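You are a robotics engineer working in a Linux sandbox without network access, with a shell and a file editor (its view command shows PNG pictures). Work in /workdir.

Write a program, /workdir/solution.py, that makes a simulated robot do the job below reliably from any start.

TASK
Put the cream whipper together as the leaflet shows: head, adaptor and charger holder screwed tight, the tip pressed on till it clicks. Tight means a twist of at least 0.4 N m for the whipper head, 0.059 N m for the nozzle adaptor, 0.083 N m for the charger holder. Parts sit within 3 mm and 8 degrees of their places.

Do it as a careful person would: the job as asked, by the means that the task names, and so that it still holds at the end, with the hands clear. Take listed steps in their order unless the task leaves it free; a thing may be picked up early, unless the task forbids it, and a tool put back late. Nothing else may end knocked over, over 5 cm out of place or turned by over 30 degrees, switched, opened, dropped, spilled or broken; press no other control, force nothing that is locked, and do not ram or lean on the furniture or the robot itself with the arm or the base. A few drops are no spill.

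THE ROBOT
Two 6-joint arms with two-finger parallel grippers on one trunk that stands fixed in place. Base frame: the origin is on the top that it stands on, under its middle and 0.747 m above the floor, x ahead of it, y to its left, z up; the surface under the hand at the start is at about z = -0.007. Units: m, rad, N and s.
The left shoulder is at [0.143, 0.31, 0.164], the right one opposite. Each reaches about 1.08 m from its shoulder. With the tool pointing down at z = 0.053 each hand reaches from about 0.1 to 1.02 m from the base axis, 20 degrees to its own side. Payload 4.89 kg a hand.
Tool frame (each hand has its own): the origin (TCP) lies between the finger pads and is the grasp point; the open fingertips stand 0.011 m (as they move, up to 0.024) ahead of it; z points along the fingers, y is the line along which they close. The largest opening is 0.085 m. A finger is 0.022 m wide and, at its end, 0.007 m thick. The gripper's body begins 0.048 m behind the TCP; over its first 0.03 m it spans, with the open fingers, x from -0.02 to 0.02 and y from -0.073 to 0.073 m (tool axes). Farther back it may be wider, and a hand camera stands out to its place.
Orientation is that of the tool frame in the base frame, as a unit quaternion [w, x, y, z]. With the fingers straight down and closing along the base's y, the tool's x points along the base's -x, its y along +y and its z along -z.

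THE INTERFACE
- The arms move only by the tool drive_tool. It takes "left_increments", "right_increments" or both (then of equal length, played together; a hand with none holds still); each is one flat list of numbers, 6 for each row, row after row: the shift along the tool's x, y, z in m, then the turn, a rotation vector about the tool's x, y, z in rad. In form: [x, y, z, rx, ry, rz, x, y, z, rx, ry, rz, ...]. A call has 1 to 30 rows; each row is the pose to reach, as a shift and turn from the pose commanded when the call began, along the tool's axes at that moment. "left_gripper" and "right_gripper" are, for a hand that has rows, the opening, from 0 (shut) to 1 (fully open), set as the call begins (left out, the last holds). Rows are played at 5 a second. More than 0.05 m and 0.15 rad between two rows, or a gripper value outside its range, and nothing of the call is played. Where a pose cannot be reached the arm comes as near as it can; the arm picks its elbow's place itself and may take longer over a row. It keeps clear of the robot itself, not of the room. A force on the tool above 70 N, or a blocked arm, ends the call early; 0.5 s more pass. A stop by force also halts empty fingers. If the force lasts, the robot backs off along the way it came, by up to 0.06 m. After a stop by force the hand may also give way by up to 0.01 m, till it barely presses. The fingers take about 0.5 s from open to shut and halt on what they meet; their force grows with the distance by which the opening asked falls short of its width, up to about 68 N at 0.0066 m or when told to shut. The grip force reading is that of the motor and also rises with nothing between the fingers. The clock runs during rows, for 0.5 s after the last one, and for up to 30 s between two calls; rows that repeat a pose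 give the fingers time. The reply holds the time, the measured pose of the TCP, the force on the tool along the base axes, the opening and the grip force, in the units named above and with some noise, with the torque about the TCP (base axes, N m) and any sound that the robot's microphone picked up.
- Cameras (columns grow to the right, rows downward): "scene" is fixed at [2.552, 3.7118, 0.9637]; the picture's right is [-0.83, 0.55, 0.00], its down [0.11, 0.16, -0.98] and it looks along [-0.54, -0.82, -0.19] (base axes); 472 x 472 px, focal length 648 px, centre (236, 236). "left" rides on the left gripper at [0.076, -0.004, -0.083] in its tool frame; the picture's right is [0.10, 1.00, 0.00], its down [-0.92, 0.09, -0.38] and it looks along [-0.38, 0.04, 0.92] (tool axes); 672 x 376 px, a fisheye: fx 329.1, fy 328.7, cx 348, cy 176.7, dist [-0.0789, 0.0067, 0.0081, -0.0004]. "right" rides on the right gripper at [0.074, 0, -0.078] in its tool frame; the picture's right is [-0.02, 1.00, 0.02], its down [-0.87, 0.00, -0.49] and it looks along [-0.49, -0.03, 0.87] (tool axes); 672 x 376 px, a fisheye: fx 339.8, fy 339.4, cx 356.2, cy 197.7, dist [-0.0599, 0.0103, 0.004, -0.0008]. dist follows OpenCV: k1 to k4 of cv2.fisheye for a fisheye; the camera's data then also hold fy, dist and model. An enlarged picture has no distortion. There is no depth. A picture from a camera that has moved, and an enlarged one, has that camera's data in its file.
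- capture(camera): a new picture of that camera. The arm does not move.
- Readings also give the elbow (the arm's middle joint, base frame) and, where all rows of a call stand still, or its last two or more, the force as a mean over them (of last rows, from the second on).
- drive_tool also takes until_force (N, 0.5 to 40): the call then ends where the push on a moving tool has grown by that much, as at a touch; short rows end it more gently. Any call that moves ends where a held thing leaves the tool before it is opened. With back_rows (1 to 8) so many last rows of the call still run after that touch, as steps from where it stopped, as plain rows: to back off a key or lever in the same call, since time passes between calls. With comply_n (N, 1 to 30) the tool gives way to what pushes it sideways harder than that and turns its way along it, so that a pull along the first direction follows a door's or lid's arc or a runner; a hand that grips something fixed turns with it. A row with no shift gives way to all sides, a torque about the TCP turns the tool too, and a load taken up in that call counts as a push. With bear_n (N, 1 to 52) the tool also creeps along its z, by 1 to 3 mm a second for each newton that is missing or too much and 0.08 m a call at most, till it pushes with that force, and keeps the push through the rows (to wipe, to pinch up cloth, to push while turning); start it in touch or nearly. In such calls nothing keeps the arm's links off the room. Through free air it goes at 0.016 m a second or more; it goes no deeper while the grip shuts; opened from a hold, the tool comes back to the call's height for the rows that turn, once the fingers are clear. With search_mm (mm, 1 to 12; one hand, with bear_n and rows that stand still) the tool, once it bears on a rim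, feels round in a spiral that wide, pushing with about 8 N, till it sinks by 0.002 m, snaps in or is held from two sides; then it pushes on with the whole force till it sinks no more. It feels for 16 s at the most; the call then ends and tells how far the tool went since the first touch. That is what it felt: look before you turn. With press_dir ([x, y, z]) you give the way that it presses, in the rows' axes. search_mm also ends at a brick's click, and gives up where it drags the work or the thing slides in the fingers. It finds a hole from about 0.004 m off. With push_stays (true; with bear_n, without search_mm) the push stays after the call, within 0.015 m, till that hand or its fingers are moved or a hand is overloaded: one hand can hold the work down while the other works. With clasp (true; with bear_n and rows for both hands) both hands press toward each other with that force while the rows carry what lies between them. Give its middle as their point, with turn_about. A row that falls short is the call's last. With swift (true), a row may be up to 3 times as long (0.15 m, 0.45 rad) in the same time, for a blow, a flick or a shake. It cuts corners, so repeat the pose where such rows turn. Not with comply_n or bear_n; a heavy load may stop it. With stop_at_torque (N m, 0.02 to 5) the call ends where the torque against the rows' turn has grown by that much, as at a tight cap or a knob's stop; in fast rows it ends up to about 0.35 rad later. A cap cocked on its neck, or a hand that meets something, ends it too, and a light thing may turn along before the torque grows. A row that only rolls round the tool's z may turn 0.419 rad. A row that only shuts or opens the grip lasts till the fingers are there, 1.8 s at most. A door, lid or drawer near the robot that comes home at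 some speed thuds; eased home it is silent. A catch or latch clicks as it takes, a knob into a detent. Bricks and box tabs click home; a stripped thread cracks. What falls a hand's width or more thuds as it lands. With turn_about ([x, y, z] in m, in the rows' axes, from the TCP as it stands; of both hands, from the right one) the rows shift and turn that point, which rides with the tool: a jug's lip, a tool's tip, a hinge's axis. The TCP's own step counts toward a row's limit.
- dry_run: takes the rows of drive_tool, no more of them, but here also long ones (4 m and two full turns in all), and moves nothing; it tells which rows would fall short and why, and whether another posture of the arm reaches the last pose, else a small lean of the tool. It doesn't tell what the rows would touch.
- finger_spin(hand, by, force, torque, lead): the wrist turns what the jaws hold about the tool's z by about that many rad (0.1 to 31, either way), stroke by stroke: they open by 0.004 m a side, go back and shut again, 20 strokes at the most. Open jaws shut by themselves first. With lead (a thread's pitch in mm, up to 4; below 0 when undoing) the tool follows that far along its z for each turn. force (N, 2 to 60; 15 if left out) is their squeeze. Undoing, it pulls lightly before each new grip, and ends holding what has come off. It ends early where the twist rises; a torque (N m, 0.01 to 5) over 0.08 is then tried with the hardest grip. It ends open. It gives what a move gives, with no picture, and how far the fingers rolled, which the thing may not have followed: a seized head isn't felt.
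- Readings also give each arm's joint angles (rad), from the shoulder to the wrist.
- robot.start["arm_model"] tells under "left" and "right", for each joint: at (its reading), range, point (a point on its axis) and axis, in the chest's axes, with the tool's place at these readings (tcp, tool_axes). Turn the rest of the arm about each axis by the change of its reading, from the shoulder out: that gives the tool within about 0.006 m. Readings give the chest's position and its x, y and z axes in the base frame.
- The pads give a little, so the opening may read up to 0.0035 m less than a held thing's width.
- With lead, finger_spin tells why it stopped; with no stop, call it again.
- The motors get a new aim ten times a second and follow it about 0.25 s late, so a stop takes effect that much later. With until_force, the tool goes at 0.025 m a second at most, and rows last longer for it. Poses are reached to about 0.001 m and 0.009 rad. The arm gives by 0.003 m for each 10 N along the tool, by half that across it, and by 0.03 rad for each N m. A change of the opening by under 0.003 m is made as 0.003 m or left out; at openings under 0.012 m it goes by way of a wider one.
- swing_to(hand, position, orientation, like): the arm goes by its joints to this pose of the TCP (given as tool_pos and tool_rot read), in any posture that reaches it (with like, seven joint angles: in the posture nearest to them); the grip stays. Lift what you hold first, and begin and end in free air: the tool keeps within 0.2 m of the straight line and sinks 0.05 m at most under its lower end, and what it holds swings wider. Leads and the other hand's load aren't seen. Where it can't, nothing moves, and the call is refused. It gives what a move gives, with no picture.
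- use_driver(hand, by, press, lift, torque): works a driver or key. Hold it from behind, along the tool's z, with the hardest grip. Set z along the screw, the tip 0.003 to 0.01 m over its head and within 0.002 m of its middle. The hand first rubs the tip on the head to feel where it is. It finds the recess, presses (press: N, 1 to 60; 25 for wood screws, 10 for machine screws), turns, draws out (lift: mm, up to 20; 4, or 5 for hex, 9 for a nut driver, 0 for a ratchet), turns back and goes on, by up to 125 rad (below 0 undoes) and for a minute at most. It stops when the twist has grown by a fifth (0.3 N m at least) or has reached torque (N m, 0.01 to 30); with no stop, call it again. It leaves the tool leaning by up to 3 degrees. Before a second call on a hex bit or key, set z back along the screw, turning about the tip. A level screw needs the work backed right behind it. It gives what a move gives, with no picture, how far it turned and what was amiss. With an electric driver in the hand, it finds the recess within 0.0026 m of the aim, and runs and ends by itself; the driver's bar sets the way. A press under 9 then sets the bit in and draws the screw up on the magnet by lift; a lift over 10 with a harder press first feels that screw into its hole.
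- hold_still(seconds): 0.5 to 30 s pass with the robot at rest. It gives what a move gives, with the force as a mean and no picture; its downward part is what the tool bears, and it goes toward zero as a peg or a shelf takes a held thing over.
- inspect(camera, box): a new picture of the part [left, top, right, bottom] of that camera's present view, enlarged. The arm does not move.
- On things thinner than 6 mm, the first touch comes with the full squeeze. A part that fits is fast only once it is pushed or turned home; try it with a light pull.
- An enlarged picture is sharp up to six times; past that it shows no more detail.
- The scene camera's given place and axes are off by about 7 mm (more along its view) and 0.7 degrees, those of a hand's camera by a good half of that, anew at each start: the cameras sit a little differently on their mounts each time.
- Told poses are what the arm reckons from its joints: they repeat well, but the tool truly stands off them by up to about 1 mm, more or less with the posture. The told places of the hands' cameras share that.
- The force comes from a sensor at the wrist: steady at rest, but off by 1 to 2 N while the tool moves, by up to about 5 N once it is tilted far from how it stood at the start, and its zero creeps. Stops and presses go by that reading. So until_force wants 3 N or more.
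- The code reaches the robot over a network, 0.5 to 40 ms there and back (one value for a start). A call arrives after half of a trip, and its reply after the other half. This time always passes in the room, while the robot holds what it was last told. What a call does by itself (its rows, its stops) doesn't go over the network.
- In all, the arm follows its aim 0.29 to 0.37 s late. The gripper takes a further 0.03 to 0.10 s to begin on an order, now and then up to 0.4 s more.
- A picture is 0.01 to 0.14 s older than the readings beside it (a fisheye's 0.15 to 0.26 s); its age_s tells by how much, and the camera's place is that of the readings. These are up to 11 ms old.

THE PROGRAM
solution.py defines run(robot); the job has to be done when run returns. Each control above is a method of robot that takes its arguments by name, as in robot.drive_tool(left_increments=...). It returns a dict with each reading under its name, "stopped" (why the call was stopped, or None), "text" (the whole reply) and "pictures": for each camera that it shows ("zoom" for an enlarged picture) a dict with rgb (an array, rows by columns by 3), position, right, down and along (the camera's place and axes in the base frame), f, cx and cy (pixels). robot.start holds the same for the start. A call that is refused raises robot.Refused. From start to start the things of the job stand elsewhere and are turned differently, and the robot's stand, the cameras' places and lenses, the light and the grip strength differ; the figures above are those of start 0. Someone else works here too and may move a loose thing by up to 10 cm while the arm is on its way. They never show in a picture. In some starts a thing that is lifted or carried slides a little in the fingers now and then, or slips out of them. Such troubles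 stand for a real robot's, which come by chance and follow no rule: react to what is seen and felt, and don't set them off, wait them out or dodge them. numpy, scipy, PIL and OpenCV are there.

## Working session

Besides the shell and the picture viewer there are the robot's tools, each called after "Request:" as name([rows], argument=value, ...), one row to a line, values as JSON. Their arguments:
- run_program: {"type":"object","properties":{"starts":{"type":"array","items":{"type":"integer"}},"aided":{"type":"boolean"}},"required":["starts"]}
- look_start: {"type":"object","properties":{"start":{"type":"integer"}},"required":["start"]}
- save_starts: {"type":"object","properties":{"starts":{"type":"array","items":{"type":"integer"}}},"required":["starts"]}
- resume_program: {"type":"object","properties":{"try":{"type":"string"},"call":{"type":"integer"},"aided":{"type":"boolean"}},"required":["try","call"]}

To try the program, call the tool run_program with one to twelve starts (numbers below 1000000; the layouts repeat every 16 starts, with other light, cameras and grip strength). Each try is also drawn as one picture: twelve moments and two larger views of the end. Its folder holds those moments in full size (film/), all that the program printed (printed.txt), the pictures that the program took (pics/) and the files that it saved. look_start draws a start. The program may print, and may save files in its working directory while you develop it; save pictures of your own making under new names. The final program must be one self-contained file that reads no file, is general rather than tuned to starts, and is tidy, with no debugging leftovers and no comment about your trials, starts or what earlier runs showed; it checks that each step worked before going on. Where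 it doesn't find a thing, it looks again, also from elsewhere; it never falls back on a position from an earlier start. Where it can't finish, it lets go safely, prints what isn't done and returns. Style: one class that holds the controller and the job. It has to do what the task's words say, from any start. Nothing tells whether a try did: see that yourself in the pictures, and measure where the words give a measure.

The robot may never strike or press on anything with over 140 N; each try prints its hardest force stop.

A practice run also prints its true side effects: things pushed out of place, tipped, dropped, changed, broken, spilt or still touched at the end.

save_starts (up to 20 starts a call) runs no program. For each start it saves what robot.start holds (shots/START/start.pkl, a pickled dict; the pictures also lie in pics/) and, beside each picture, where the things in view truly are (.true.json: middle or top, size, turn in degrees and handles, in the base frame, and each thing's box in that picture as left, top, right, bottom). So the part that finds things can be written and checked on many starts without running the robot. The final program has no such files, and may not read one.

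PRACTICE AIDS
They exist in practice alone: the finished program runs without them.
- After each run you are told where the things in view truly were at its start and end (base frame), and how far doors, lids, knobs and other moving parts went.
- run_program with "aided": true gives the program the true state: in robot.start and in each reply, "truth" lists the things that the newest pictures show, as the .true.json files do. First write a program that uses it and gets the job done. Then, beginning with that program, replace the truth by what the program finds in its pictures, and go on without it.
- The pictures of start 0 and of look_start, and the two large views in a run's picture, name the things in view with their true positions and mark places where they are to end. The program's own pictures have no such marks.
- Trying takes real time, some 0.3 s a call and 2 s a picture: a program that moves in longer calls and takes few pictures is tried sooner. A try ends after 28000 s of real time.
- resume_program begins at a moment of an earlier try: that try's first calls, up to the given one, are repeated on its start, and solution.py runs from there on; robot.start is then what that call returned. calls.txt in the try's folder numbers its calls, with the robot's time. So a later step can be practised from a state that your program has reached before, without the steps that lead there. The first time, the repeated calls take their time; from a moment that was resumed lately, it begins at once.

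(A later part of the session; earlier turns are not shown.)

```bash
cd /workdir && cat src/00_head.py src/10_robot.py
```

```text
"""Puts a cream whipper together with two arms: one steadies the bottle, the other fits the parts."""
import itertools
from types import SimpleNamespace

import cv2
import numpy as np
from scipy import ndimage
from scipy.spatial.transform import Rotation

MM = 0.001
UP = np.array([0.0, 0.0, 1.0])
HANDS = ("left", "right")
OTHER = {"left": "right", "right": "left"}

# The right arm; the left one is its mirror image.
MIRROR = {"left": np.array([1.0, -1.0, 1.0]), "right": np.ones(3)}
SHOULDER = np.array([0.06, -0.42, 0.164])
UPPER_ARM, FOREARM, WRIST_SIDE, WRIST_LINK, HAND_LENGTH = 0.425, 0.392, 0.134, 0.1, 0.2423
JOINT_LOW = np.array([-1.6, -1.5, 0.25, -1.05, 0.3, -2.98])
JOINT_HIGH = np.array([2.3, 1.85, 2.78, 4.65, 2.84, 2.98])
OPEN = 0.085
JAW_PLAY = 0.012
STAND_OFF = 0.055
HOLD_HEIGHT, HOLD_SHORT = 0.072, 0.012
LOOKOUT = np.array([0.24, -0.15, 0.38])
PICTURE = np.array([672, 376])
ATTEMPTS = 10

# The cells of the maps that are made of the table.
CELL = 0.004
MAP = np.dstack(np.meshgrid(np.arange(-0.5, 0.9, CELL), np.arange(-0.84, 0.84, CELL), [0.0], indexing="ij"))

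# Half sections of the round things, upright as they go on the whipper: (radius, height) in mm.
# All sizes share one scale, which is measured.
PROFILES = {
    "bottle": [(0, 0), (28.5, 0), (28.5, 95), (27.6, 101), (22, 107.5), (22, 122), (19.2, 122), (19.2, 20), (0, 20)],
    "gasket": [(14.03, 0), (17.6, 0), (18.3, 6.5), (22, 6.5), (22, 9.4), (14.03, 9.4)],
    "head": [(23, 0), (27.1, 0), (27.1, 23.5), (24.9, 26.5), (0, 26.5), (0, 18), (23, 18)],
    "piston": [(0, 0), (2.9, 0), (3.65, 0.9), (3.65, 10), (5.72, 10), (5.72, 20.7), (4.9, 21.7), (1.85, 21.7),
               (1.85, 19), (0, 19)],
    "adaptor": [(6.9, 0), (8.7, 0), (9.5, 0.9), (9.5, 28.1), (8.7, 29), (4.05, 29), (4.05, 37.2), (3.3, 38), (2, 38),
                (2, 26), (6.9, 26)],
    "charger": [(0, 0), (3.3, 0), (3.95, 0.7), (3.95, 11.3), (6.7, 15), (8.45, 20), (8.45, 51.5), (7.3, 56.2),
                (4, 59.9), (0, 61)],
    "holder": [(9.6, 0), (12.35, 0), (12.35, 64), (11.3, 69.3), (7, 72), (0, 72), (0, 66), (9.6, 62)],
    "tip": [(5.2, 0), (7.55, 0), (7.55, 13.3), (6.8, 17), (8, 24.7), (7.65, 31), (5.2, 39.6), (3.6, 39.6), (4.2, 1.2)],
    "valve port": [(0, 26), (6.2, 26), (6.2, 37), (5.67, 39.65), (4.8, 39.65), (4.1, 38), (4.1, 28), (0, 28)],
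    "gas port": [(0, 26), (9, 26), (9, 35), (8.3, 37.8), (5.9, 37.8), (4.4, 35.8), (4.4, 27), (0, 27)],
    "lever": [(0, 0), (3.8, 0), (3.8, 15.5), (0, 15.5)],
}
PARTS = ("bottle", "gasket", "head", "piston", "adaptor", "charger", "holder", "tip")
PORTS = {"valve port": -16.05, "gas port": 15.05}
LEVER = np.array([(0, 13, 28.5), (0, 28, 29.5), (0, 40.5, 21), (0, 47.3, 5.3)])

# How much of a part's outline must be found for it to count as seen.
LEAST_FIT = {"bottle": 0.2, "gasket": 0.3, "head": 0.2, "piston": 0.17, "adaptor": 0.17, "charger": 0.17,
             "holder": 0.17, "tip": 0.17}

# Heights on a part in mm: the lowest that the fingertips may come, and the band that the pads can hold.
GRIPS = {"bottle": (77, 70, 96), "gasket": (4.3, 3, 9.4), "head": (6, 0, 23.5), "piston": (13, 10, 20.7),
         "adaptor": (13, 1, 28), "charger": (34, 20, 51.5), "holder": (44, 30, 64), "tip": (17, 20, 33)}

# What a part goes on, and in mm from that: its axis' offset, and the heights of its foot where it
# can first touch, where it rests by itself, and where it is home.
SEATS = {"gasket": ("bottle", 0, 122, 120, 115.5), "head": ("bottle", 0, 125, 119, 110.4),
         "piston": ("head", -16.05, 39.7, 29.6, 29.6), "adaptor": ("head", -16.05, 51.3, 32.5, 26),
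         "charger": ("head", 15.05, 37.8, 25.6, 25.6), "holder": ("head", 15.05, 86.6, 33.5, 27.4),
         "tip": ("head", -16.05, 64, 60, 56)}

# The twist in N m from which a part counts as tight.
TWISTS = {"head": 0.4, "adaptor": 0.059, "holder": 0.083}

# How far from upright, in degrees, a part may be put down on the table, the best first.
TILTS = {"bottle": (0, 90), "gasket": (0, 30, 60, 75, 85), "head": (0, 20, 40, 90), "piston": (90, 0),
         "adaptor": (0, 90), "charger": (90, 0), "holder": (0, 90), "tip": (0, 90)}


def unit(v):
    return np.asarray(v, float) / np.linalg.norm(v, axis=-1, keepdims=True)


def heading(angle):
    return np.stack([np.cos(angle), np.sin(angle), np.zeros_like(angle, dtype=float)], -1)


def pose(position, z=UP, x=(1.0, 0.0, 0.0)):
    """Frames at a position with the given z axis and an x axis as near to x as can be."""
    position, z, x = np.broadcast_arrays(np.asarray(position, float), unit(z), np.asarray(x, float))
    y = unit(np.cross(z, x))
    frames = np.zeros(z.shape[:-1] + (4, 4))
    frames[..., :3, :] = np.stack([np.cross(y, z), y, z, position], -1)
    frames[..., 3, 3] = 1
    return frames


def motion(shift=(0, 0, 0), turn=(0, 0, 0)):
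    frame = np.eye(4)
    frame[:3, :3] = Rotation.from_rotvec(turn).as_matrix()
    frame[:3, 3] = shift
    return frame


def step_between(a, b):
    """The shift and turn that lead from frame a to frame b, along the axes of a."""
    change = np.linalg.inv(a) @ b
    return np.concatenate([change[..., :3, 3], Rotation.from_matrix(change[..., :3, :3]).as_rotvec()], -1)


def shifted(frame, shift):
    frame = frame.copy()
    frame[..., :3, 3] += shift
    return frame


def placed(frame, points):
    return np.asarray(points, float) @ frame[:3, :3].T + frame[:3, 3]


def seen_from(frame, points):
    return (np.asarray(points, float) - frame[:3, 3]) @ frame[:3, :3]


def grid(*axes):
    return np.stack(np.meshgrid(*axes, indexing="ij"), -1).reshape(-1, len(axes)).astype(float)


def plan_distance(points, a, b):
    """Seen from above, how far points are from each of the lines from a to b."""
    offsets, spans = (points - a[:, None])[..., :2], (b - a)[:, None, :2]
    part = np.clip(np.sum(offsets * spans, 2) / (np.sum(spans * spans, 2) + 1e-12), 0, 1)
    return np.linalg.norm(offsets - part[..., None] * spans, axis=2)


def beads(a, b, radius):
    """Balls (x, y, z, radius) that fill a rod from a to b."""
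    count = int(np.linalg.norm(np.subtract(b, a)) / radius * 1.5) + 2
    return np.column_stack([np.linspace(a, b, count), np.full(count, radius)])


class WhipperAssembler:
    """The controller and the job."""

    def __init__(self, robot):
        self.robot = robot
        self.reading = dict(robot.start)
        self.held = {hand: None for hand in HANDS}
        self.worker = self.helper = self.hold = self.site = None
        self.parts, self.last_seen = {}, {}
        self.fitted = {"bottle": np.eye(4)}
        self.random = np.random.default_rng(0)
        self.variety = 0.0
        self.scale = 1.05
        self.table = -0.005
        self.edge_distance = np.zeros(MAP.shape[:2])
        self.walls = []
        self.leaflet = np.zeros((0, 4))
        self.clutter = np.zeros((0, 4))
        self.lens, self.told_mount, self.mount, self.table_tone = {}, {}, {}, {}
        self.sections = {name: self.section(profile) for name, profile in PROFILES.items()}
        for hand in HANDS:
            picture = robot.start["pictures"].get(hand) or self.call("capture", camera=hand)["pictures"][hand]
            self.lens[hand] = {key: picture[key] for key in ("f", "fy", "cx", "cy", "dist") if key in picture}
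            camera = pose(picture["position"], picture["along"], picture["right"])
            self.told_mount[hand] = self.mount[hand] = np.linalg.inv(self.tool(hand)) @ camera

    # ------------------------------------------------------------------ readings and plain moves

    def call(self, control, **arguments):
        reply = getattr(self.robot, control)(**arguments)
        self.reading.update(reply)
        return reply

    def tool(self, hand):
        turn = Rotation.from_quat(np.roll(self.reading[hand + "_tool_rot"], -1))
        return motion(self.reading[hand + "_tool_pos"], turn.as_rotvec())

    def joints(self, hand):
        return np.delete(self.reading[hand + "_joint angles"], 2)

    def width(self, hand):
        return self.reading[hand + "_grip_width"]

    def twist(self, hand):
        return self.reading[hand + "_ft_torque"][2]

    @staticmethod
    def roll_left(hand, q):
        """How far a wrist can still turn clockwise."""
        return JOINT_HIGH[5] - q[..., 5] * MIRROR[hand][1]

    def drive(self, hand, rows, opening=None, **options):
        options[hand + "_increments"] = np.round(rows, 6).ravel().tolist()
        if opening is not None:
            options[hand + "_gripper"] = float(np.clip(opening / OPEN, 0, 1))
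        return self.call("drive_tool", **options)

    def set_jaws(self, hand, opening):
        self.drive(hand, np.zeros((1, 6)), opening)

    def rest(self):
        self.call("hold_still", seconds=0.5)

    def slide(self, hand, goal, speed=0.1, **options):
        """Moves the tool along a straight line."""
        step = step_between(self.tool(hand), goal)
        count = max(np.linalg.norm(step[:3]) * 5 / speed, np.linalg.norm(step[3:]) / 0.13)
        count = int(np.clip(np.ceil(count), 1, 30))
        return self.drive(hand, np.outer(np.arange(1, count + 1) / count, step), **options)

    def lower(self, hand, distance, speed=0.1, **options):
        return self.slide(hand, shifted(self.tool(hand), -UP * distance), speed, **options)

    def withdraw(self, hand, shift):
        """Moves an empty hand away; a call ends early where the fingers part from a thing."""
        goal = shifted(self.tool(hand), shift)
        for _ in range(2):
            if not self.slide(hand, goal)["stopped"]:
                break

    def touch(self, hand, distance, speed=0.012):
        """Lowers the tool until it meets something; tells whether it did."""
        return bool(self.lower(hand, distance, speed, until_force=4)["stopped"])

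    def press(self, hand, force, rows=8, **options):
        """Bears straight down."""
        way = (-UP @ self.tool(hand)[:3, :3]).tolist()
        return self.drive(hand, np.zeros((rows, 6)), bear_n=force, press_dir=way, **options)

    def align(self, hand, goal, tolerance=0.35 * MM):
        """Moves along a straight line and takes out what the arm leaves over sideways."""
        if self.slide(hand, goal)["stopped"] or np.linalg.norm((goal - self.tool(hand))[:3, 3]) > 3 * MM:
            raise RuntimeError(f"the {hand} hand did not get there")
        for _ in range(6):
            tool = self.tool(hand)
            miss = (goal - tool)[:3, 3] * [1, 1, 0]
            if np.linalg.norm(miss) < tolerance:
                break
            self.drive(hand, [np.r_[0.7 * miss @ tool[:3, :3], 0, 0, 0]] * 2)
            tolerance += 0.04 * MM

    def turn(self, hand, centre, angle, sink=0.0, **options):
        """Turns the tool clockwise about the vertical through a point."""
        tool = self.tool(hand)
        down, count = -UP @ tool[:3, :3], int(np.ceil(abs(angle) / 0.1))
        rows = np.outer(np.arange(1, count + 1) / count, np.r_[down * sink, down * angle])
        return self.drive(hand, rows, turn_about=seen_from(tool, centre).tolist(), **options)

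    def follow(self, hand, route):
        """Plays a finely sampled route of joint angles as rows."""
        frames = self.skeleton(hand, route)[0]
        steps = step_between(frames[:-1], frames[1:])
        effort = np.max([np.linalg.norm(steps[:, :3], axis=1) / 0.04, np.linalg.norm(steps[:, 3:], axis=1) / 0.11,
                         np.abs(np.diff(route, axis=0)).max(1) / 0.15], axis=0)
        effort = np.concatenate([[0], np.cumsum(effort + 1e-9)])
        marks = np.linspace(0, effort[-1], int(np.ceil(effort[-1])) + 1)[1:]
        frames = self.skeleton(hand, np.column_stack([np.interp(marks, effort, q) for q in route.T]))[0]
        for first in range(0, len(frames), 18):
            chunk = frames[first:first + 18]
            reply = self.drive(hand, step_between(self.tool(hand), chunk))
            if reply["stopped"] or np.linalg.norm(self.tool(hand)[:3, 3] - chunk[-1, :3, 3]) > 0.008:
                raise RuntimeError(f"the {hand} arm did not get through")

    # ------------------------------------------------------------------ the arms' geometry

    @staticmethod
    def skeleton(hand, q):
        """Tool frames and links (start, end, radius) for rows of joint angles."""
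        q = np.atleast_2d(q)
        ahead, side = heading(q[:, 0]), heading(q[:, 0] + np.pi / 2)

        def leaning(angle):
            return np.sin(angle)[:, None] * ahead + np.cos(angle)[:, None] * UP

        pitch = q[:, 1] + q[:, 2] - q[:, 3]
        shoulder = np.tile(SHOULDER, (len(q), 1))
        elbow = shoulder + UPPER_ARM * leaning(q[:, 1])
        wrist = elbow + FOREARM * leaning(q[:, 1] + q[:, 2])
        link = leaning(pitch + np.pi / 2)
        knuckle = wrist + WRIST_SIDE * side
        centre = knuckle + WRIST_LINK * link
        z = np.sin(q[:, 4:5]) * leaning(pitch + np.pi) + np.cos(q[:, 4:5]) * side
        x = -link * np.cos(q[:, 5:]) - np.cross(z, link) * np.sin(q[:, 5:])
        links = [(shoulder - 0.12 * UP, shoulder + 0.02 * UP, 0.066),
                 (shoulder + 0.04 * side, shoulder + 0.158 * side, 0.062),
                 (shoulder + 0.138 * side, elbow + 0.138 * side, 0.052),
                 (elbow + 0.01 * side, elbow + 0.155 * side, 0.06),
                 (elbow + 0.007 * side, wrist + 0.007 * side, 0.041),
                 (wrist - 0.018 * side, knuckle, 0.042),
                 (knuckle - 0.022 * link, centre, 0.042),
                 (centre - 0.022 * z, centre + 0.12 * z, 0.042)]
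        mirror = MIRROR[hand]
        frames = pose((centre + HAND_LENGTH * z) * mirror, z * mirror, x * mirror)
        return frames, [(a * mirror, b * mirror, radius) for a, b, radius in links]

    @staticmethod
    def solve(hand, frames, flip=1):
        """Joint angles for tool frames, with the wrist flipped if flip is -1; NaN where they are hard to reach."""
        frames = np.reshape(frames, (-1, 4, 4))
        x, z, position = (frames[:, :3, column] * MIRROR[hand] for column in (0, 2, 3))
        centre = position - HAND_LENGTH * z - SHOULDER
        radius = np.hypot(centre[:, 0], centre[:, 1])
        with np.errstate(invalid="ignore"):
            base = np.arctan2(centre[:, 1], centre[:, 0]) - np.arcsin(WRIST_SIDE / radius)
            ahead, side = heading(base), heading(base + np.pi / 2)
            pitch = np.arctan2(-flip * np.sum(z * ahead, 1), -flip * z[:, 2])
            link = np.cos(pitch)[:, None] * ahead - np.sin(pitch)[:, None] * UP
            wrist = centre - WRIST_LINK * link
            out, up = np.sum(wrist * ahead, 1), wrist[:, 2]
            elbow = np.arccos((out ** 2 + up ** 2 - UPPER_ARM ** 2 - FOREARM ** 2) / (2 * UPPER_ARM * FOREARM))
            lift = np.arctan2(out, up) - np.arctan2(FOREARM * np.sin(elbow), UPPER_ARM + FOREARM * np.cos(elbow))
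            roll = np.arctan2(-np.sum(x * np.cross(z, link), 1), -np.sum(x * link, 1))
            q = np.column_stack([base, lift, elbow, lift + elbow - pitch, np.arccos(np.sum(z * side, 1)), roll])
            q[~(np.all((q >= JOINT_LOW) & (q <= JOINT_HIGH), 1) & (radius > 0.17))] = np.nan
        q[:, 4] *= flip
        return q

    @staticmethod
    def fingertip(opening):
        """How far the fingertips stand ahead of the tool's origin."""
        return np.sqrt(0.0572 ** 2 - (opening / 2 - 0.0055) ** 2) - 0.0323

    def hand_boxes(self, hand, opening, closed=None):
        """The hand as boxes (low corner, high corner), with the fingers anywhere from opening to closed."""
        closed = opening if closed is None else closed
        inner, outer = closed / 2, opening / 2
        near, far = self.fingertip(opening), self.fingertip(closed)
        finger = np.array([[(-0.011, inner, near - 0.038), (0.011, outer + 0.0075, far)],
                           [(-0.008, inner, near - 0.038), (0.008, outer + 0.014, far - 0.004)],
                           [(-0.0135, inner, near - 0.055), (0.0135, outer + 0.031, far - 0.041)],
                           [(-0.0195, inner + 0.003, near - 0.065), (0.0195, outer + 0.016, far - 0.038)]])
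        twin = np.sort(finger * [1, -1, 1], axis=1)
        camera = placed(self.mount[hand], (0, 0, -0.016))
        body = [[(-0.02, -0.074, -0.1), (0.02, 0.074, -0.048)],
                [(-0.038, -0.044, -0.13), (0.038, 0.044, -0.1)],
                [(-0.056, -0.018, -0.124), (-0.03, 0.018, -0.085)],
                [camera - 0.018, camera + 0.018]]
        return np.concatenate([finger, twin, body])

    def arm_balls(self, hand, q=None, opening=None):
        frames, links = self.skeleton(hand, self.joints(hand) if q is None else q)
        balls = [beads(a[0], b[0], radius + 0.012) for a, b, radius in links]
        for low, high in self.hand_boxes(hand, self.width(hand) if opening is None else opening):
            radius = min(0.012, np.min(high - low) / 2)
            axes = [np.linspace(a + radius, b - radius, int((b - a) / 0.02) + 1) for a, b in zip(low, high)]
            points = placed(frames[0], grid(*axes))
            balls.append(np.column_stack([points, np.full(len(points), radius + 0.004)]))
        return np.vstack(balls)

    def profile(self, name):
        return np.array(PROFILES[name]) * MM * self.scale

    def radius(self, name):
        return self.profile(name)[:, 0].max()

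    def length(self, name):
        return self.profile(name)[:, 1].max()

    def middle(self, name, frame):
        return placed(frame, UP * self.length(name) / 2)

    def part_balls(self, name, frame):
        radius, length = self.radius(name), self.length(name)
        if radius < 0.018:
            balls = beads(UP * radius * 0.5, UP * (length - radius * 0.6), radius * 1.05)
        else:
            small = min(length / 2, 0.01)
            heights = np.linspace(small, length - small, int(length / 0.012) + 1)
            radii = np.where(heights > 0.108 * self.scale, self.radius("gasket"), radius) - small
            ring = heading(np.arange(14) * np.pi / 7)
            balls = np.array([(*(r * way + h * UP), small * 1.1) for r, h in zip(radii, heights) for way in ring])
        if name == "head":
            extras = [beads(a, b, 5) for a, b in zip(LEVER, LEVER[1:])] + [[(x, 0, 32, 10)] for x in PORTS.values()]
            balls = np.vstack([balls, np.vstack(extras) * MM * self.scale])
        return np.column_stack([placed(frame, balls[:, :3]), balls[:, 3]])

    @staticmethod
    def mast():
        return np.vstack([beads((0, 0, 0), (0, 0, 0.03), 0.057), beads((0, 0, 0.08), (-0.09, 0, 0.1), 0.048),
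                          beads((-0.04, 0, 0.1), (-0.13, 0, 0.85), 0.05)])

    def surroundings(self, without=()):
        """Balls that fill all that stands on the table, but for the arms and the named parts."""
        carried = [grip.name for grip in self.held.values() if grip and grip.carried]
        balls = [self.leaflet, self.clutter, self.mast()]
        balls += [self.part_balls(name, frame) for name, frame in self.parts.items()
                  if name not in without and name not in carried]
        return np.vstack(balls)

    def obstacles(self, hand, without=()):
        return np.vstack([self.surroundings(without), self.arm_balls(OTHER[hand])])

    def floor(self, points):
        """The height of the table, or of an arm's foot plate, under points."""
        on_plate = (np.abs(points[..., 0] - SHOULDER[0]) < 0.093) & (np.abs(np.abs(points[..., 1]) + SHOULDER[1]) < 0.093)
        return self.table + 0.012 * on_plate

    def clearance(self, hand, q, balls, opening=None, closed=None, load=None, table_slack=0.0):
        """The room that is left round an arm for each row of joint angles, up to 0.05 m; below 0 it touches."""
        q = np.atleast_2d(q)
        result = np.full(len(q), -1.0)
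        valid = ~np.isnan(q[:, 0])
        if not valid.any():
            return result
        frames, links = self.skeleton(hand, q[valid])
        boxes = self.hand_boxes(hand, self.width(hand) if opening is None else opening, closed)
        centres, radii = balls[:, :3], balls[:, 3]
        squares = np.sum(centres ** 2, 1)

        def to_base(points):
            return np.einsum("nij,kj->nki", frames[:, :3, :3], points) + frames[:, None, :3, 3]

        def squared_distance(a):
            return np.maximum(squares - 2 * a @ centres.T + np.sum(a * a, 1)[:, None], 0)

        corners = np.vstack([grid(*box.T) for box in boxes])
        slack, corners = table_slack * (corners[:, 2] > 0), to_base(corners)
        gaps = [np.full(len(frames), 0.05), (corners[..., 2] - self.floor(corners) + slack).min(1)]
        gaps += [distance - (corners @ normal).max(1) for normal, distance in self.walls]
        for a, b, radius in links[1:]:
            span = np.linalg.norm(b[0] - a[0])
            along = (b - a) @ centres.T / span - np.sum(a * (b - a), 1)[:, None] / span
            nearest = np.clip(along, 0, span)
            distance = np.sqrt(np.maximum(squared_distance(a) - nearest * (2 * along - nearest), 0))
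            gaps.append((distance - radii).min(1) - radius - 0.006)
            gaps.append(np.minimum(a[:, 2], b[:, 2]) - radius - self.table - 0.015)
            gaps += [d - np.maximum(a @ normal, b @ normal) - radius for normal, d in self.walls]
        outer = np.concatenate([corners] + [np.stack([a, (a + b) / 2, b], 1) for a, b, _ in links[5:]], 1)
        padding = np.r_[np.full(corners.shape[1], 0.015), np.full(9, 0.055)]
        for index, (a, b, radius) in enumerate(links[:5]):
            count = corners.shape[1] if index == 4 else len(padding)
            offset, span = outer[:, :count] - a[:, None], (b - a)[:, None]
            part = np.clip(np.sum(offset * span, 2) / np.sum(span * span, 2), 0, 1)
            gaps.append((np.linalg.norm(offset - part[..., None] * span, axis=2) - padding[:count]).min(1) - radius)
        gap = np.min(gaps, 0)
        rows, near = np.nonzero(squared_distance(to_base([(0.02, 0, -0.06)])[:, 0]) < (radii + 0.15) ** 2)
        local = np.einsum("nji,nj->ni", frames[rows, :3, :3], centres[near] - frames[rows, :3, 3])
        for low, high in boxes:
            np.minimum.at(gap, rows, np.linalg.norm(local - np.clip(local, low, high), axis=1) - radii[near])
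        if load is not None:
            for point, radius in zip(to_base(load[:, :3]).transpose(1, 0, 2), load[:, 3]):
                gap = np.minimum(gap, (np.sqrt(squared_distance(point)) - radii).min(1) - radius)
                gap = np.minimum(gap, point[:, 2] - radius - self.floor(point) + table_slack)
        result[valid] = gap
        return result

    def load(self, hand):
        grip = self.held[hand]
        return self.part_balls(grip.name, grip.frame) if grip else None

    # ------------------------------------------------------------------ routes

    @staticmethod
    def joint_line(a, b):
        return np.linspace(a, b, int(np.max(np.abs(b - a) * [1, 1, 1, 0.5, 0.5, 0.3]) / 0.025) + 2)

    def straight_line(self, hand, q, shift):
        steps = np.linspace(0, 1, int(np.linalg.norm(shift) / 0.012) + 2)[1:, None] * shift
        frames = shifted(np.tile(self.skeleton(hand, q)[0], (len(steps), 1, 1)), steps)
        return np.vstack([q, self.solve(hand, frames, np.sign(q[4]))])

    def plan(self, hand, goal, low=False):
        """A free route to the goal's joint angles: up, across and down; None if there is none."""
        start, balls, load = self.joints(hand), self.obstacles(hand), self.load(hand)
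        ends = self.skeleton(hand, [start, goal])[0]
        room = self.clearance(hand, [start, goal], balls, load=load)
        if room[1] < 0:
            return None

        def leg(end, height):
            line = self.straight_line(hand, (start, goal)[end], UP * max(height - ends[end, 2, 3], 0))
            free = self.clearance(hand, line, balls, load=load) >= min(room[end], 0.004) - 0.001
            return line[:max(np.argmin(np.append(free, False)), 1)]

        lowest = ends[:, 2, 3].min() if low else max(ends[:, 2, 3].min(), self.table + 0.17)
        legs = [(leg(0, lowest + extra), leg(1, lowest + extra)) for extra in (0, 0.05, 0.1, 0.16, 0.24, 0.34)]
        random = np.random.default_rng(0)
        for wanted, detours in ((0.02, 0), (0.008, 0), (0.008, 25), (0.002, 25)):
            for _, (up, down) in itertools.product(range(max(detours, 1)), legs):
                via = (up[-1] + down[-1]) / 2
                if detours:
                    via += random.normal(size=6) * [0.4, 0.35, 0.35, 0, 0, 0.5]
                    via[3] += via[1] + via[2] - (up[-1] + down[-1])[1:3].sum() / 2
                    if np.any(via < JOINT_LOW) or np.any(via > JOINT_HIGH):
                        continue
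                across = np.vstack([self.joint_line(up[-1], via), self.joint_line(via, down[-1])])
                if self.clearance(hand, across[3::6], balls, load=load).min() < min(room[0], 0) - 0.001:
                    continue
                gap = self.clearance(hand, across, balls, load=load)
                ramp = np.arange(len(gap)) * 0.0005 - 0.002
                if np.all(gap >= np.minimum(wanted, np.minimum(gap[0] + ramp, gap[-1] + ramp[::-1]))):
                    return np.vstack([up, across, down[::-1]])
        return None

    def travel(self, hand, goal, low=False):
        """Takes the arm to a tool frame or to joint angles; False if no free route leads there."""
        goal = self.solve(hand, goal)[0] if np.ndim(goal) == 2 else goal
        route = None if np.isnan(goal[0]) else self.plan(hand, goal, low)
        if route is not None:
            self.follow(hand, route)
        return route is not None

    def go(self, hand, goal, low=False):
        if not self.travel(hand, goal, low):
            raise RuntimeError(f"the {hand} arm found no free way")

    def parking(self, hand):
        """A posture with the arm drawn up and aside."""
        postures = np.array([(base, -0.2, 0.95, 0.75, np.pi / 2, 0.0) for base in (-0.3, 0.0, 0.3, 0.6)])
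        return postures[np.argmax(np.minimum(self.clearance(hand, postures, self.surroundings(), OPEN), 0.03))]

    def park(self, hand):
        posture = self.parking(hand)
        if not self.held[hand] and np.abs(self.joints(hand) - posture).max() > 0.03:
            self.travel(hand, posture)

    def standing_by(self, hand):
        """Balls that fill an arm as it stands while the other one works."""
        return self.arm_balls(hand, None if self.held[hand] else self.parking(hand))
```

```bash
cd /workdir && cat src/20_vision.py
```

```text
    # ------------------------------------------------------------------ pictures

    def make_view(self, hand, picture):
        """A picture with its true camera pose and its colours relative to the table's."""
        tool = pose(picture["position"], picture["along"], picture["right"]) @ np.linalg.inv(self.told_mount[hand])
        rgb = picture["rgb"][..., :3].astype(np.float32)
        smooth = cv2.GaussianBlur(rgb, (0, 0), 0.7 if "dist" in picture else 1.1)
        mix = np.array([[1, 0, 1 / 3], [-1, -1, 1 / 3], [0, 1, 1 / 3]], np.float32)
        view = SimpleNamespace(hand=hand, lens=picture, tool=tool, camera=tool @ self.mount[hand],
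                               opening=self.width(hand), colour=smooth @ mix * np.float32([1.2, 1.2, 1]),
                               tone=np.log(smooth + 12) @ mix, size=np.array(rgb.shape[1::-1]))
        if hand in self.table_tone:
            self.balance(view)
        if "dist" in picture:
            view.clear = ~self.robot_cover(view)
        return view

    def balance(self, view):
        """Takes the table's tone out of a view."""
        tone = view.tone[::6, ::6].reshape(-1, 3) - self.table_tone[view.hand]
        bare = tone[np.all(np.abs(tone) < [0.06, 0.06, 0.6], 1)]
        view.tone -= self.table_tone[view.hand] + (np.median(bare, 0) if len(bare) > 0.15 * len(tone) else 0)

    def look(self, hand):
        return self.make_view(hand, self.call("capture", camera=hand)["pictures"][hand])

    def zoom(self, hand, point, radius):
        """An enlarged picture of a ball round the point."""
        camera = self.tool(hand) @ self.mount[hand]
        middle = self.project(SimpleNamespace(camera=camera, lens=self.lens[hand]), point)
        half = max(self.lens[hand]["f"] * radius / np.linalg.norm(point - camera[:3, 3]), 45)
        middle = np.clip(middle, 20, PICTURE - 20)
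        box = np.clip([middle - half, middle + half], 0, PICTURE).astype(int).ravel().tolist()
        return self.make_view(hand, self.call("inspect", camera=hand, box=box)["pictures"]["zoom"])

    @staticmethod
    def project(view, points):
        lens, local = view.lens, seen_from(view.camera, points)
        if "dist" in lens:
            across = np.hypot(local[..., 0], local[..., 1]) + 1e-12
            angle = np.minimum(np.arctan2(across, local[..., 2]), 1.6)
            gain = angle * np.polyval([*lens["dist"][::-1], 1], angle ** 2) / across
        else:
            gain = 1 / np.maximum(local[..., 2], 1e-3)
        focal = [lens["f"], lens.get("fy", lens["f"])]
        return local[..., :2] * gain[..., None] * focal + [lens["cx"] - 0.5, lens["cy"] - 0.5]

    @staticmethod
    def sample(image, pixels, outside=None):
        """The image's values at an array of pixel positions."""
        flat = pixels.reshape(-1, 2).astype(np.float32)
        sheet = np.resize(flat, (len(flat) // 1024 + 1, 1024, 2))
        border = cv2.BORDER_REPLICATE if outside is None else cv2.BORDER_CONSTANT
        values = cv2.remap(image, sheet, None, cv2.INTER_LINEAR, borderMode=border, borderValue=(outside or 0,) * 4)
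        return values.reshape((-1,) + image.shape[2:])[:len(flat)].reshape(pixels.shape[:-1] + image.shape[2:])

    @staticmethod
    def likeness(name, tone):
        """From 0 to 1, how well a tone suits a part."""
        red, blue, light = np.moveaxis(tone, -1, 0)
        margins = {
            "gasket": lambda: [(blue - 0.2) / 0.15, (blue + 0.8 * red - 0.03) / 0.1, (-red - 0.06) / 0.1],
            "piston": lambda: [(red - 0.33) / 0.2, (red + blue - 0.12) / 0.2],
            "adaptor": lambda: [(-blue - 0.25) / 0.25, (-blue - red - 0.05) / 0.2],
            "charger": lambda: [(blue - red - 0.17) / 0.16, (-red - 0.08) / 0.1, (0.08 - 0.8 * red - blue) / 0.1],
            "holder": lambda: [(-light - 0.5) / 0.3, (red + 0.02) / 0.08, (0.3 - np.hypot(red - 0.1, blue)) / 0.1],
            "tip": lambda: [(red - 0.055) / 0.06, (light + 0.1) / 0.25, (0.25 - np.hypot(red - 0.1, blue)) / 0.1],
            "lever": lambda: [(-light - 0.5) / 0.3, (0.3 - np.hypot(red - 0.1, blue)) / 0.1],
        }
        return np.clip(0.5 + np.min(margins[name](), 0), 0, 1) if name in margins else None

    def behind_fingers(self, view, points):
        eye, ends = self.mount[view.hand][:3, 3], seen_from(view.tool, points)
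        boxes = self.hand_boxes(view.hand, view.opening)[:9] + np.array([[-1], [1]]) * 0.4 * MM
        reach = (boxes[:, :, None] - eye) / (ends - eye + 1e-12)
        enter, leave = reach.min(1).max(2), reach.max(1).min(2)
        return np.any((enter < leave) & (enter < 1), 0)

    # ------------------------------------------------------------------ outlines and their fit

    @staticmethod
    def section(profile):
        """A profile's inside as a picture with five pixels to the mm."""
        image = np.zeros((700, 200), np.uint8)
        cv2.fillPoly(image, [np.round((np.array(profile) + [0, 2]) * 5).astype(np.int32)], 1)
        return cv2.erode(image, np.ones((3, 3))).astype(bool)

    @staticmethod
    def contour(profile, eye, spacing):
        """Rows of point, tangent, outward direction and rim flag for the edges of a round thing."""
        corner = np.array(profile, float)
        side = np.roll(corner, -1, 0) - corner
        normal = unit(side)[:, ::-1] * [1, -1]
        distance, bearing = np.hypot(eye[0], eye[1]) + 1e-9, np.arctan2(eye[1], eye[0])
        rows = []
        for i, (radius, height) in enumerate(corner):
            before, after = normal[i - 1], normal[i]
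            if radius > 0:
                angle = np.linspace(0, 2 * np.pi, max(int(2 * np.pi * radius / spacing), 12), endpoint=False)
                faces = [n[0] * (distance * np.cos(angle) - radius) + n[1] * (eye[2] - height) for n in (before, after)]
                convex = before[0] * after[1] > before[1] * after[0]
                rim = (faces[0] * faces[1] < 0) & convex
                crease = (np.minimum(*faces) > 0) & (before @ after < 0.8) & convex
                way, mean = heading(angle + bearing), before + after
                rows.append(np.column_stack([way * radius + UP * height, np.cross(UP, way),
                                             way * mean[0] + UP * mean[1], rim])[rim | crease])
            cosine = (after[0] * radius + after[1] * (height - eye[2])) / (after[0] * distance + 1e-12)
            if after[0] > 0 and abs(cosine) < 1:
                count = max(int(np.linalg.norm(side[i]) / spacing), 1)
                line = corner[i] + (np.arange(count)[:, None] + 0.5) / count * side[i]
                for sign in (-1, 1):
                    plane = np.array([heading(bearing + sign * np.arccos(cosine)), UP])
                    rest = np.r_[unit(side[i]) @ plane, after @ plane, 1]
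                    rows.append(np.column_stack([line @ plane, np.tile(rest, (count, 1))]))
        return np.vstack(rows)

    def solids(self, name):
        """The round things that make up a part and what is fitted on it, each with its frame in mm."""
        found = [(name, np.eye(4))]
        if name == "head":
            found += [(port, motion((x, 0, 0))) for port, x in PORTS.items()]
            found += [("lever", pose(a, b - a)) for a, b in zip(LEVER, LEVER[1:])]
        for part, (base, *_) in SEATS.items():
            if base == name and part in self.fitted:
                found.append((part, motion(seen_from(self.fitted[name], self.fitted[part][:3, 3]) / MM / self.scale)))
        return found

    def outline(self, solids, view, frame):
        """The edges of solids that a view can see: points, tangents, outward directions, and whose rim each is."""
        inverse = np.linalg.inv(frame)
        eye = placed(inverse, view.camera[:3, 3])
        rows, owners = [], []
        for name, local in solids:
            spacing = 0.6 + max(radius for radius, _ in PROFILES[name]) / 16
            edge = self.contour(PROFILES[name], seen_from(local, eye), spacing)
            if name == "lever":
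                edge = edge[edge[:, 5] > 0.9]
            if name == "bottle":
                edge = edge[(edge[:, 2] > 120) | (np.arange(len(edge)) % 3 == 0)]
            turn = local[:3, :3].T
            rows.append(np.hstack([placed(local, edge[:, :3]), edge[:, 3:6] @ turn, edge[:, 6:9] @ turn]))
            owners.append(np.where(edge[:, 9] > 0, name, ""))
        rows, owners = np.vstack(rows), np.concatenate(owners)
        rays = rows[:, None, :3] + np.geomspace(0.8, 90, 44)[:, None] * unit(eye - rows[:, None, :3])
        points = placed(frame, rows[:, :3])
        hidden = self.behind_fingers(view, points)
        for name, local in solids:
            x, y, z = np.moveaxis(seen_from(local, rays), -1, 0)
            cell = np.clip(z * 5 + 10.5, 0, 699).astype(int), np.minimum(np.hypot(x, y) * 5 + 0.5, 199).astype(int)
            hidden |= self.sections[name][cell].any(1)
        turn = frame[:3, :3].T
        return points[~hidden], rows[~hidden, 3:6] @ turn, rows[~hidden, 6:9] @ turn, owners[~hidden]

    def edge_candidates(self, view, pixels, normals, owners, reach):
        """Along each normal, the offsets and strengths of the three best edges."""
        offsets = np.arange(-reach - 4, reach + 5)
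        line = pixels[:, None] + offsets[:, None] * normals[:, None]
        along = normals[:, None, ::-1] * [1, -1]
        strips = [self.sample(view.colour, line + along * k) for k in (-2, 0, 2)]
        slope = np.linalg.norm(np.gradient(np.mean(strips, 0), axis=1), axis=2)
        askew = np.linalg.norm(strips[2] - strips[0], axis=2) / 4
        strength = np.maximum(slope - 1.2 * askew - 0.4, 0)
        strength = (strength / (strength + 2.5))[:, 4:-4]
        for name in set(owners):
            mine = owners == name
            like = self.likeness(name, self.sample(view.tone, line[mine]))
            if like is not None:
                strength[mine] *= 0.3 + 0.7 * like[:, :-8] * (1 - like[:, 8:])
        low, middle, high = slope[:, 3:-5], slope[:, 4:-4], slope[:, 5:-3]
        strength[(middle < low) | (middle <= high)] = 0
        exact = offsets[4:-4] + np.clip((high - low) / np.maximum(4 * middle - 2 * low - 2 * high, 1e-6), -0.5, 0.5)
        best = np.argsort(-strength, axis=1)[:, :3]
        return np.take_along_axis(exact, best, 1), np.take_along_axis(strength, best, 1)

    @staticmethod
    def consensus(slopes, offsets, strengths, state, tolerance, draws):
        """The change of a pose's parameters that brings most outline points onto edges."""
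        count, size = slopes.shape
        changes = np.zeros((1, size))

        def agreement(trials):
            miss = offsets - (trials @ slopes.T)[..., None]
            return strengths / (1 + (miss / tolerance) ** 2 / 2) ** 2

        def score(trials):
            return agreement(trials).max(2).mean(1) - 0.004 * np.sum((state + trials) ** 2, 1)

        def least_squares(weights, rows, targets):
            weighted = (rows * weights[..., None]).transpose(0, 2, 1)
            right = weighted @ targets[..., None] - tolerance ** 2 * state[:, None]
            return np.linalg.solve(weighted @ rows + tolerance ** 2 * np.eye(size), right)[..., 0]

        if draws:
            chance = strengths.ravel().astype(float) ** 3 + 1e-9
            drawn = np.random.default_rng(0).choice(3 * count, (draws, max(size - 1, 2)), p=chance / chance.sum())
            trials = least_squares(np.ones(drawn.shape), slopes[drawn // 3], offsets.ravel()[drawn])
            changes = np.vstack([changes, trials[np.argsort(-score(trials))[:24]]])
        for _ in range(8):
            match = agreement(changes)
            changes = least_squares(match.max(2), slopes[None], offsets[np.arange(count), match.argmax(2)])
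        best = changes[np.argmax(score(changes))]
        return best, agreement(best[None]).max(2).mean()

    def fit(self, views, outline, frame, pivot, spread):
        """Moves a frame until the outline lies on the views' edges.

        The spread tells how unsure the frame is: three shifts and three turns along the pivot's
        axes, then its scale. Gives the frame and, from 0 to 1, how much of the outline was found.
        """
        basis = np.diag(spread)[np.asarray(spread) > 0]
        state, quality = np.zeros(len(basis)), 0.0

        def moved(values):
            change = values @ basis
            return pivot @ motion(change[:3], change[3:6]) @ np.diag([1 + change[6]] * 3 + [1]) @ np.linalg.inv(pivot)

        for sigmas, draws in ((2.5, 700), (1.0, 400), (0.3, 200), (0, 0)):
            here = moved(state)
            nudges = [moved(state + 0.01 * axis) @ np.linalg.inv(here) for axis in np.eye(len(basis))]
            lines = []
            for view in views:
                points, tangents, outwards, owners = outline(view, here @ frame)
                pixels = self.project(view, points)
                normals = unit(self.project(view, points + 0.01 * tangents) - pixels + 1e-12)[:, ::-1] * [1, -1]
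                normals *= np.sign(np.sum((self.project(view, points + 0.01 * outwards) - pixels) * normals, 1))[:, None]
                slopes = np.column_stack([np.sum((self.project(view, placed(nudge, points)) - pixels) * normals, 1)
                                          for nudge in nudges]) * 100
                inside = np.all((pixels > 3) & (pixels < view.size - 4), 1)
                if inside.sum() >= 8:
                    lines.append((view, pixels[inside], normals[inside], owners[inside], slopes[inside]))
            if not lines:
                return frame, 0.0
            slopes = np.vstack([line[4] for line in lines])
            reach = int(np.clip(sigmas * np.percentile(np.linalg.norm(slopes, axis=1), 70), 4, 110))
            offsets, strengths = map(np.vstack, zip(*(self.edge_candidates(*line[:4], reach) for line in lines)))
            change, quality = self.consensus(slopes, offsets, strengths, state, max(1.5, reach / 14), draws)
            state += change
        return moved(state) @ frame, quality

    def fit_part(self, views, name, frame, pivot, spread, squash=1.0):
        """Fits a part's outline: its frame, how much of the outline was found, and its scale."""
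        solids = self.solids(name)
        sized = frame @ np.diag([*(np.array([1, squash, 1]) * MM * self.scale), 1])
        sized, quality = self.fit(views, lambda view, at: self.outline(solids, view, at), sized, pivot, spread)
        return pose(sized[:3, 3], sized[:3, 2], sized[:3, 0]), quality, np.linalg.norm(sized[:3, 2]) / MM

    def pad_outline(self, view, frame):
        """The edges of the finger pads, in the form that outline gives; the frame is the tool's, in mm."""
        inner, tip = view.opening / 2 / MM + 0.15, self.fingertip(view.opening) / MM
        outer, seam, base = inner + 6.6, inner + 1.58, tip - 37.5
        edges = [((11, outer, base + 2), (11, outer, tip - 5), (0, 1, 0), ""),
                 ((11, seam, base + 2), (11, seam, tip - 5), (0, 1, 0), ""),
                 ((11, seam, base), (11, outer, base), (0, 0, -1), ""),
                 ((-6, inner, tip), (6, inner, tip), (0, -1, 1), "lever"),
                 ((-11, inner, base + 2), (-11, inner, tip - 5), (-1, -1, 0), "lever"),
                 ((-11, inner + 0.3, base), (-11, inner + 2, base), (-1, 0, -1), "")]
        rows, owners = [], []
        for (start, end, outward, owner), sign in itertools.product(edges, (-1, 1)):
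            start, end, outward = np.array([start, end, outward]) * [1, sign, 1]
            for point in np.linspace(start, end, 14):
                rows.append([placed(frame, point), frame[:3, :3] @ unit(end - start), frame[:3, :3] @ outward])
                owners.append(owner)
        return (*np.array(rows).transpose(1, 0, 2), np.array(owners))

    def fit_mount(self, views):
        """Where a camera truly sits on its hand, from pictures of the finger pads, and how well they were seen."""
        tool = views[0].tool
        sized = tool @ np.diag([MM, MM, MM, 1])
        for spread in ([4 * MM] * 3 + [0.008] * 3 + [0], [1 * MM] * 3 + [0.006] * 3 + [0]):
            sized, quality = self.fit(views, self.pad_outline, sized, tool, spread)
        return np.linalg.inv(pose(sized[:3, 3], sized[:3, 2], sized[:3, 0])) @ views[0].camera, quality
```

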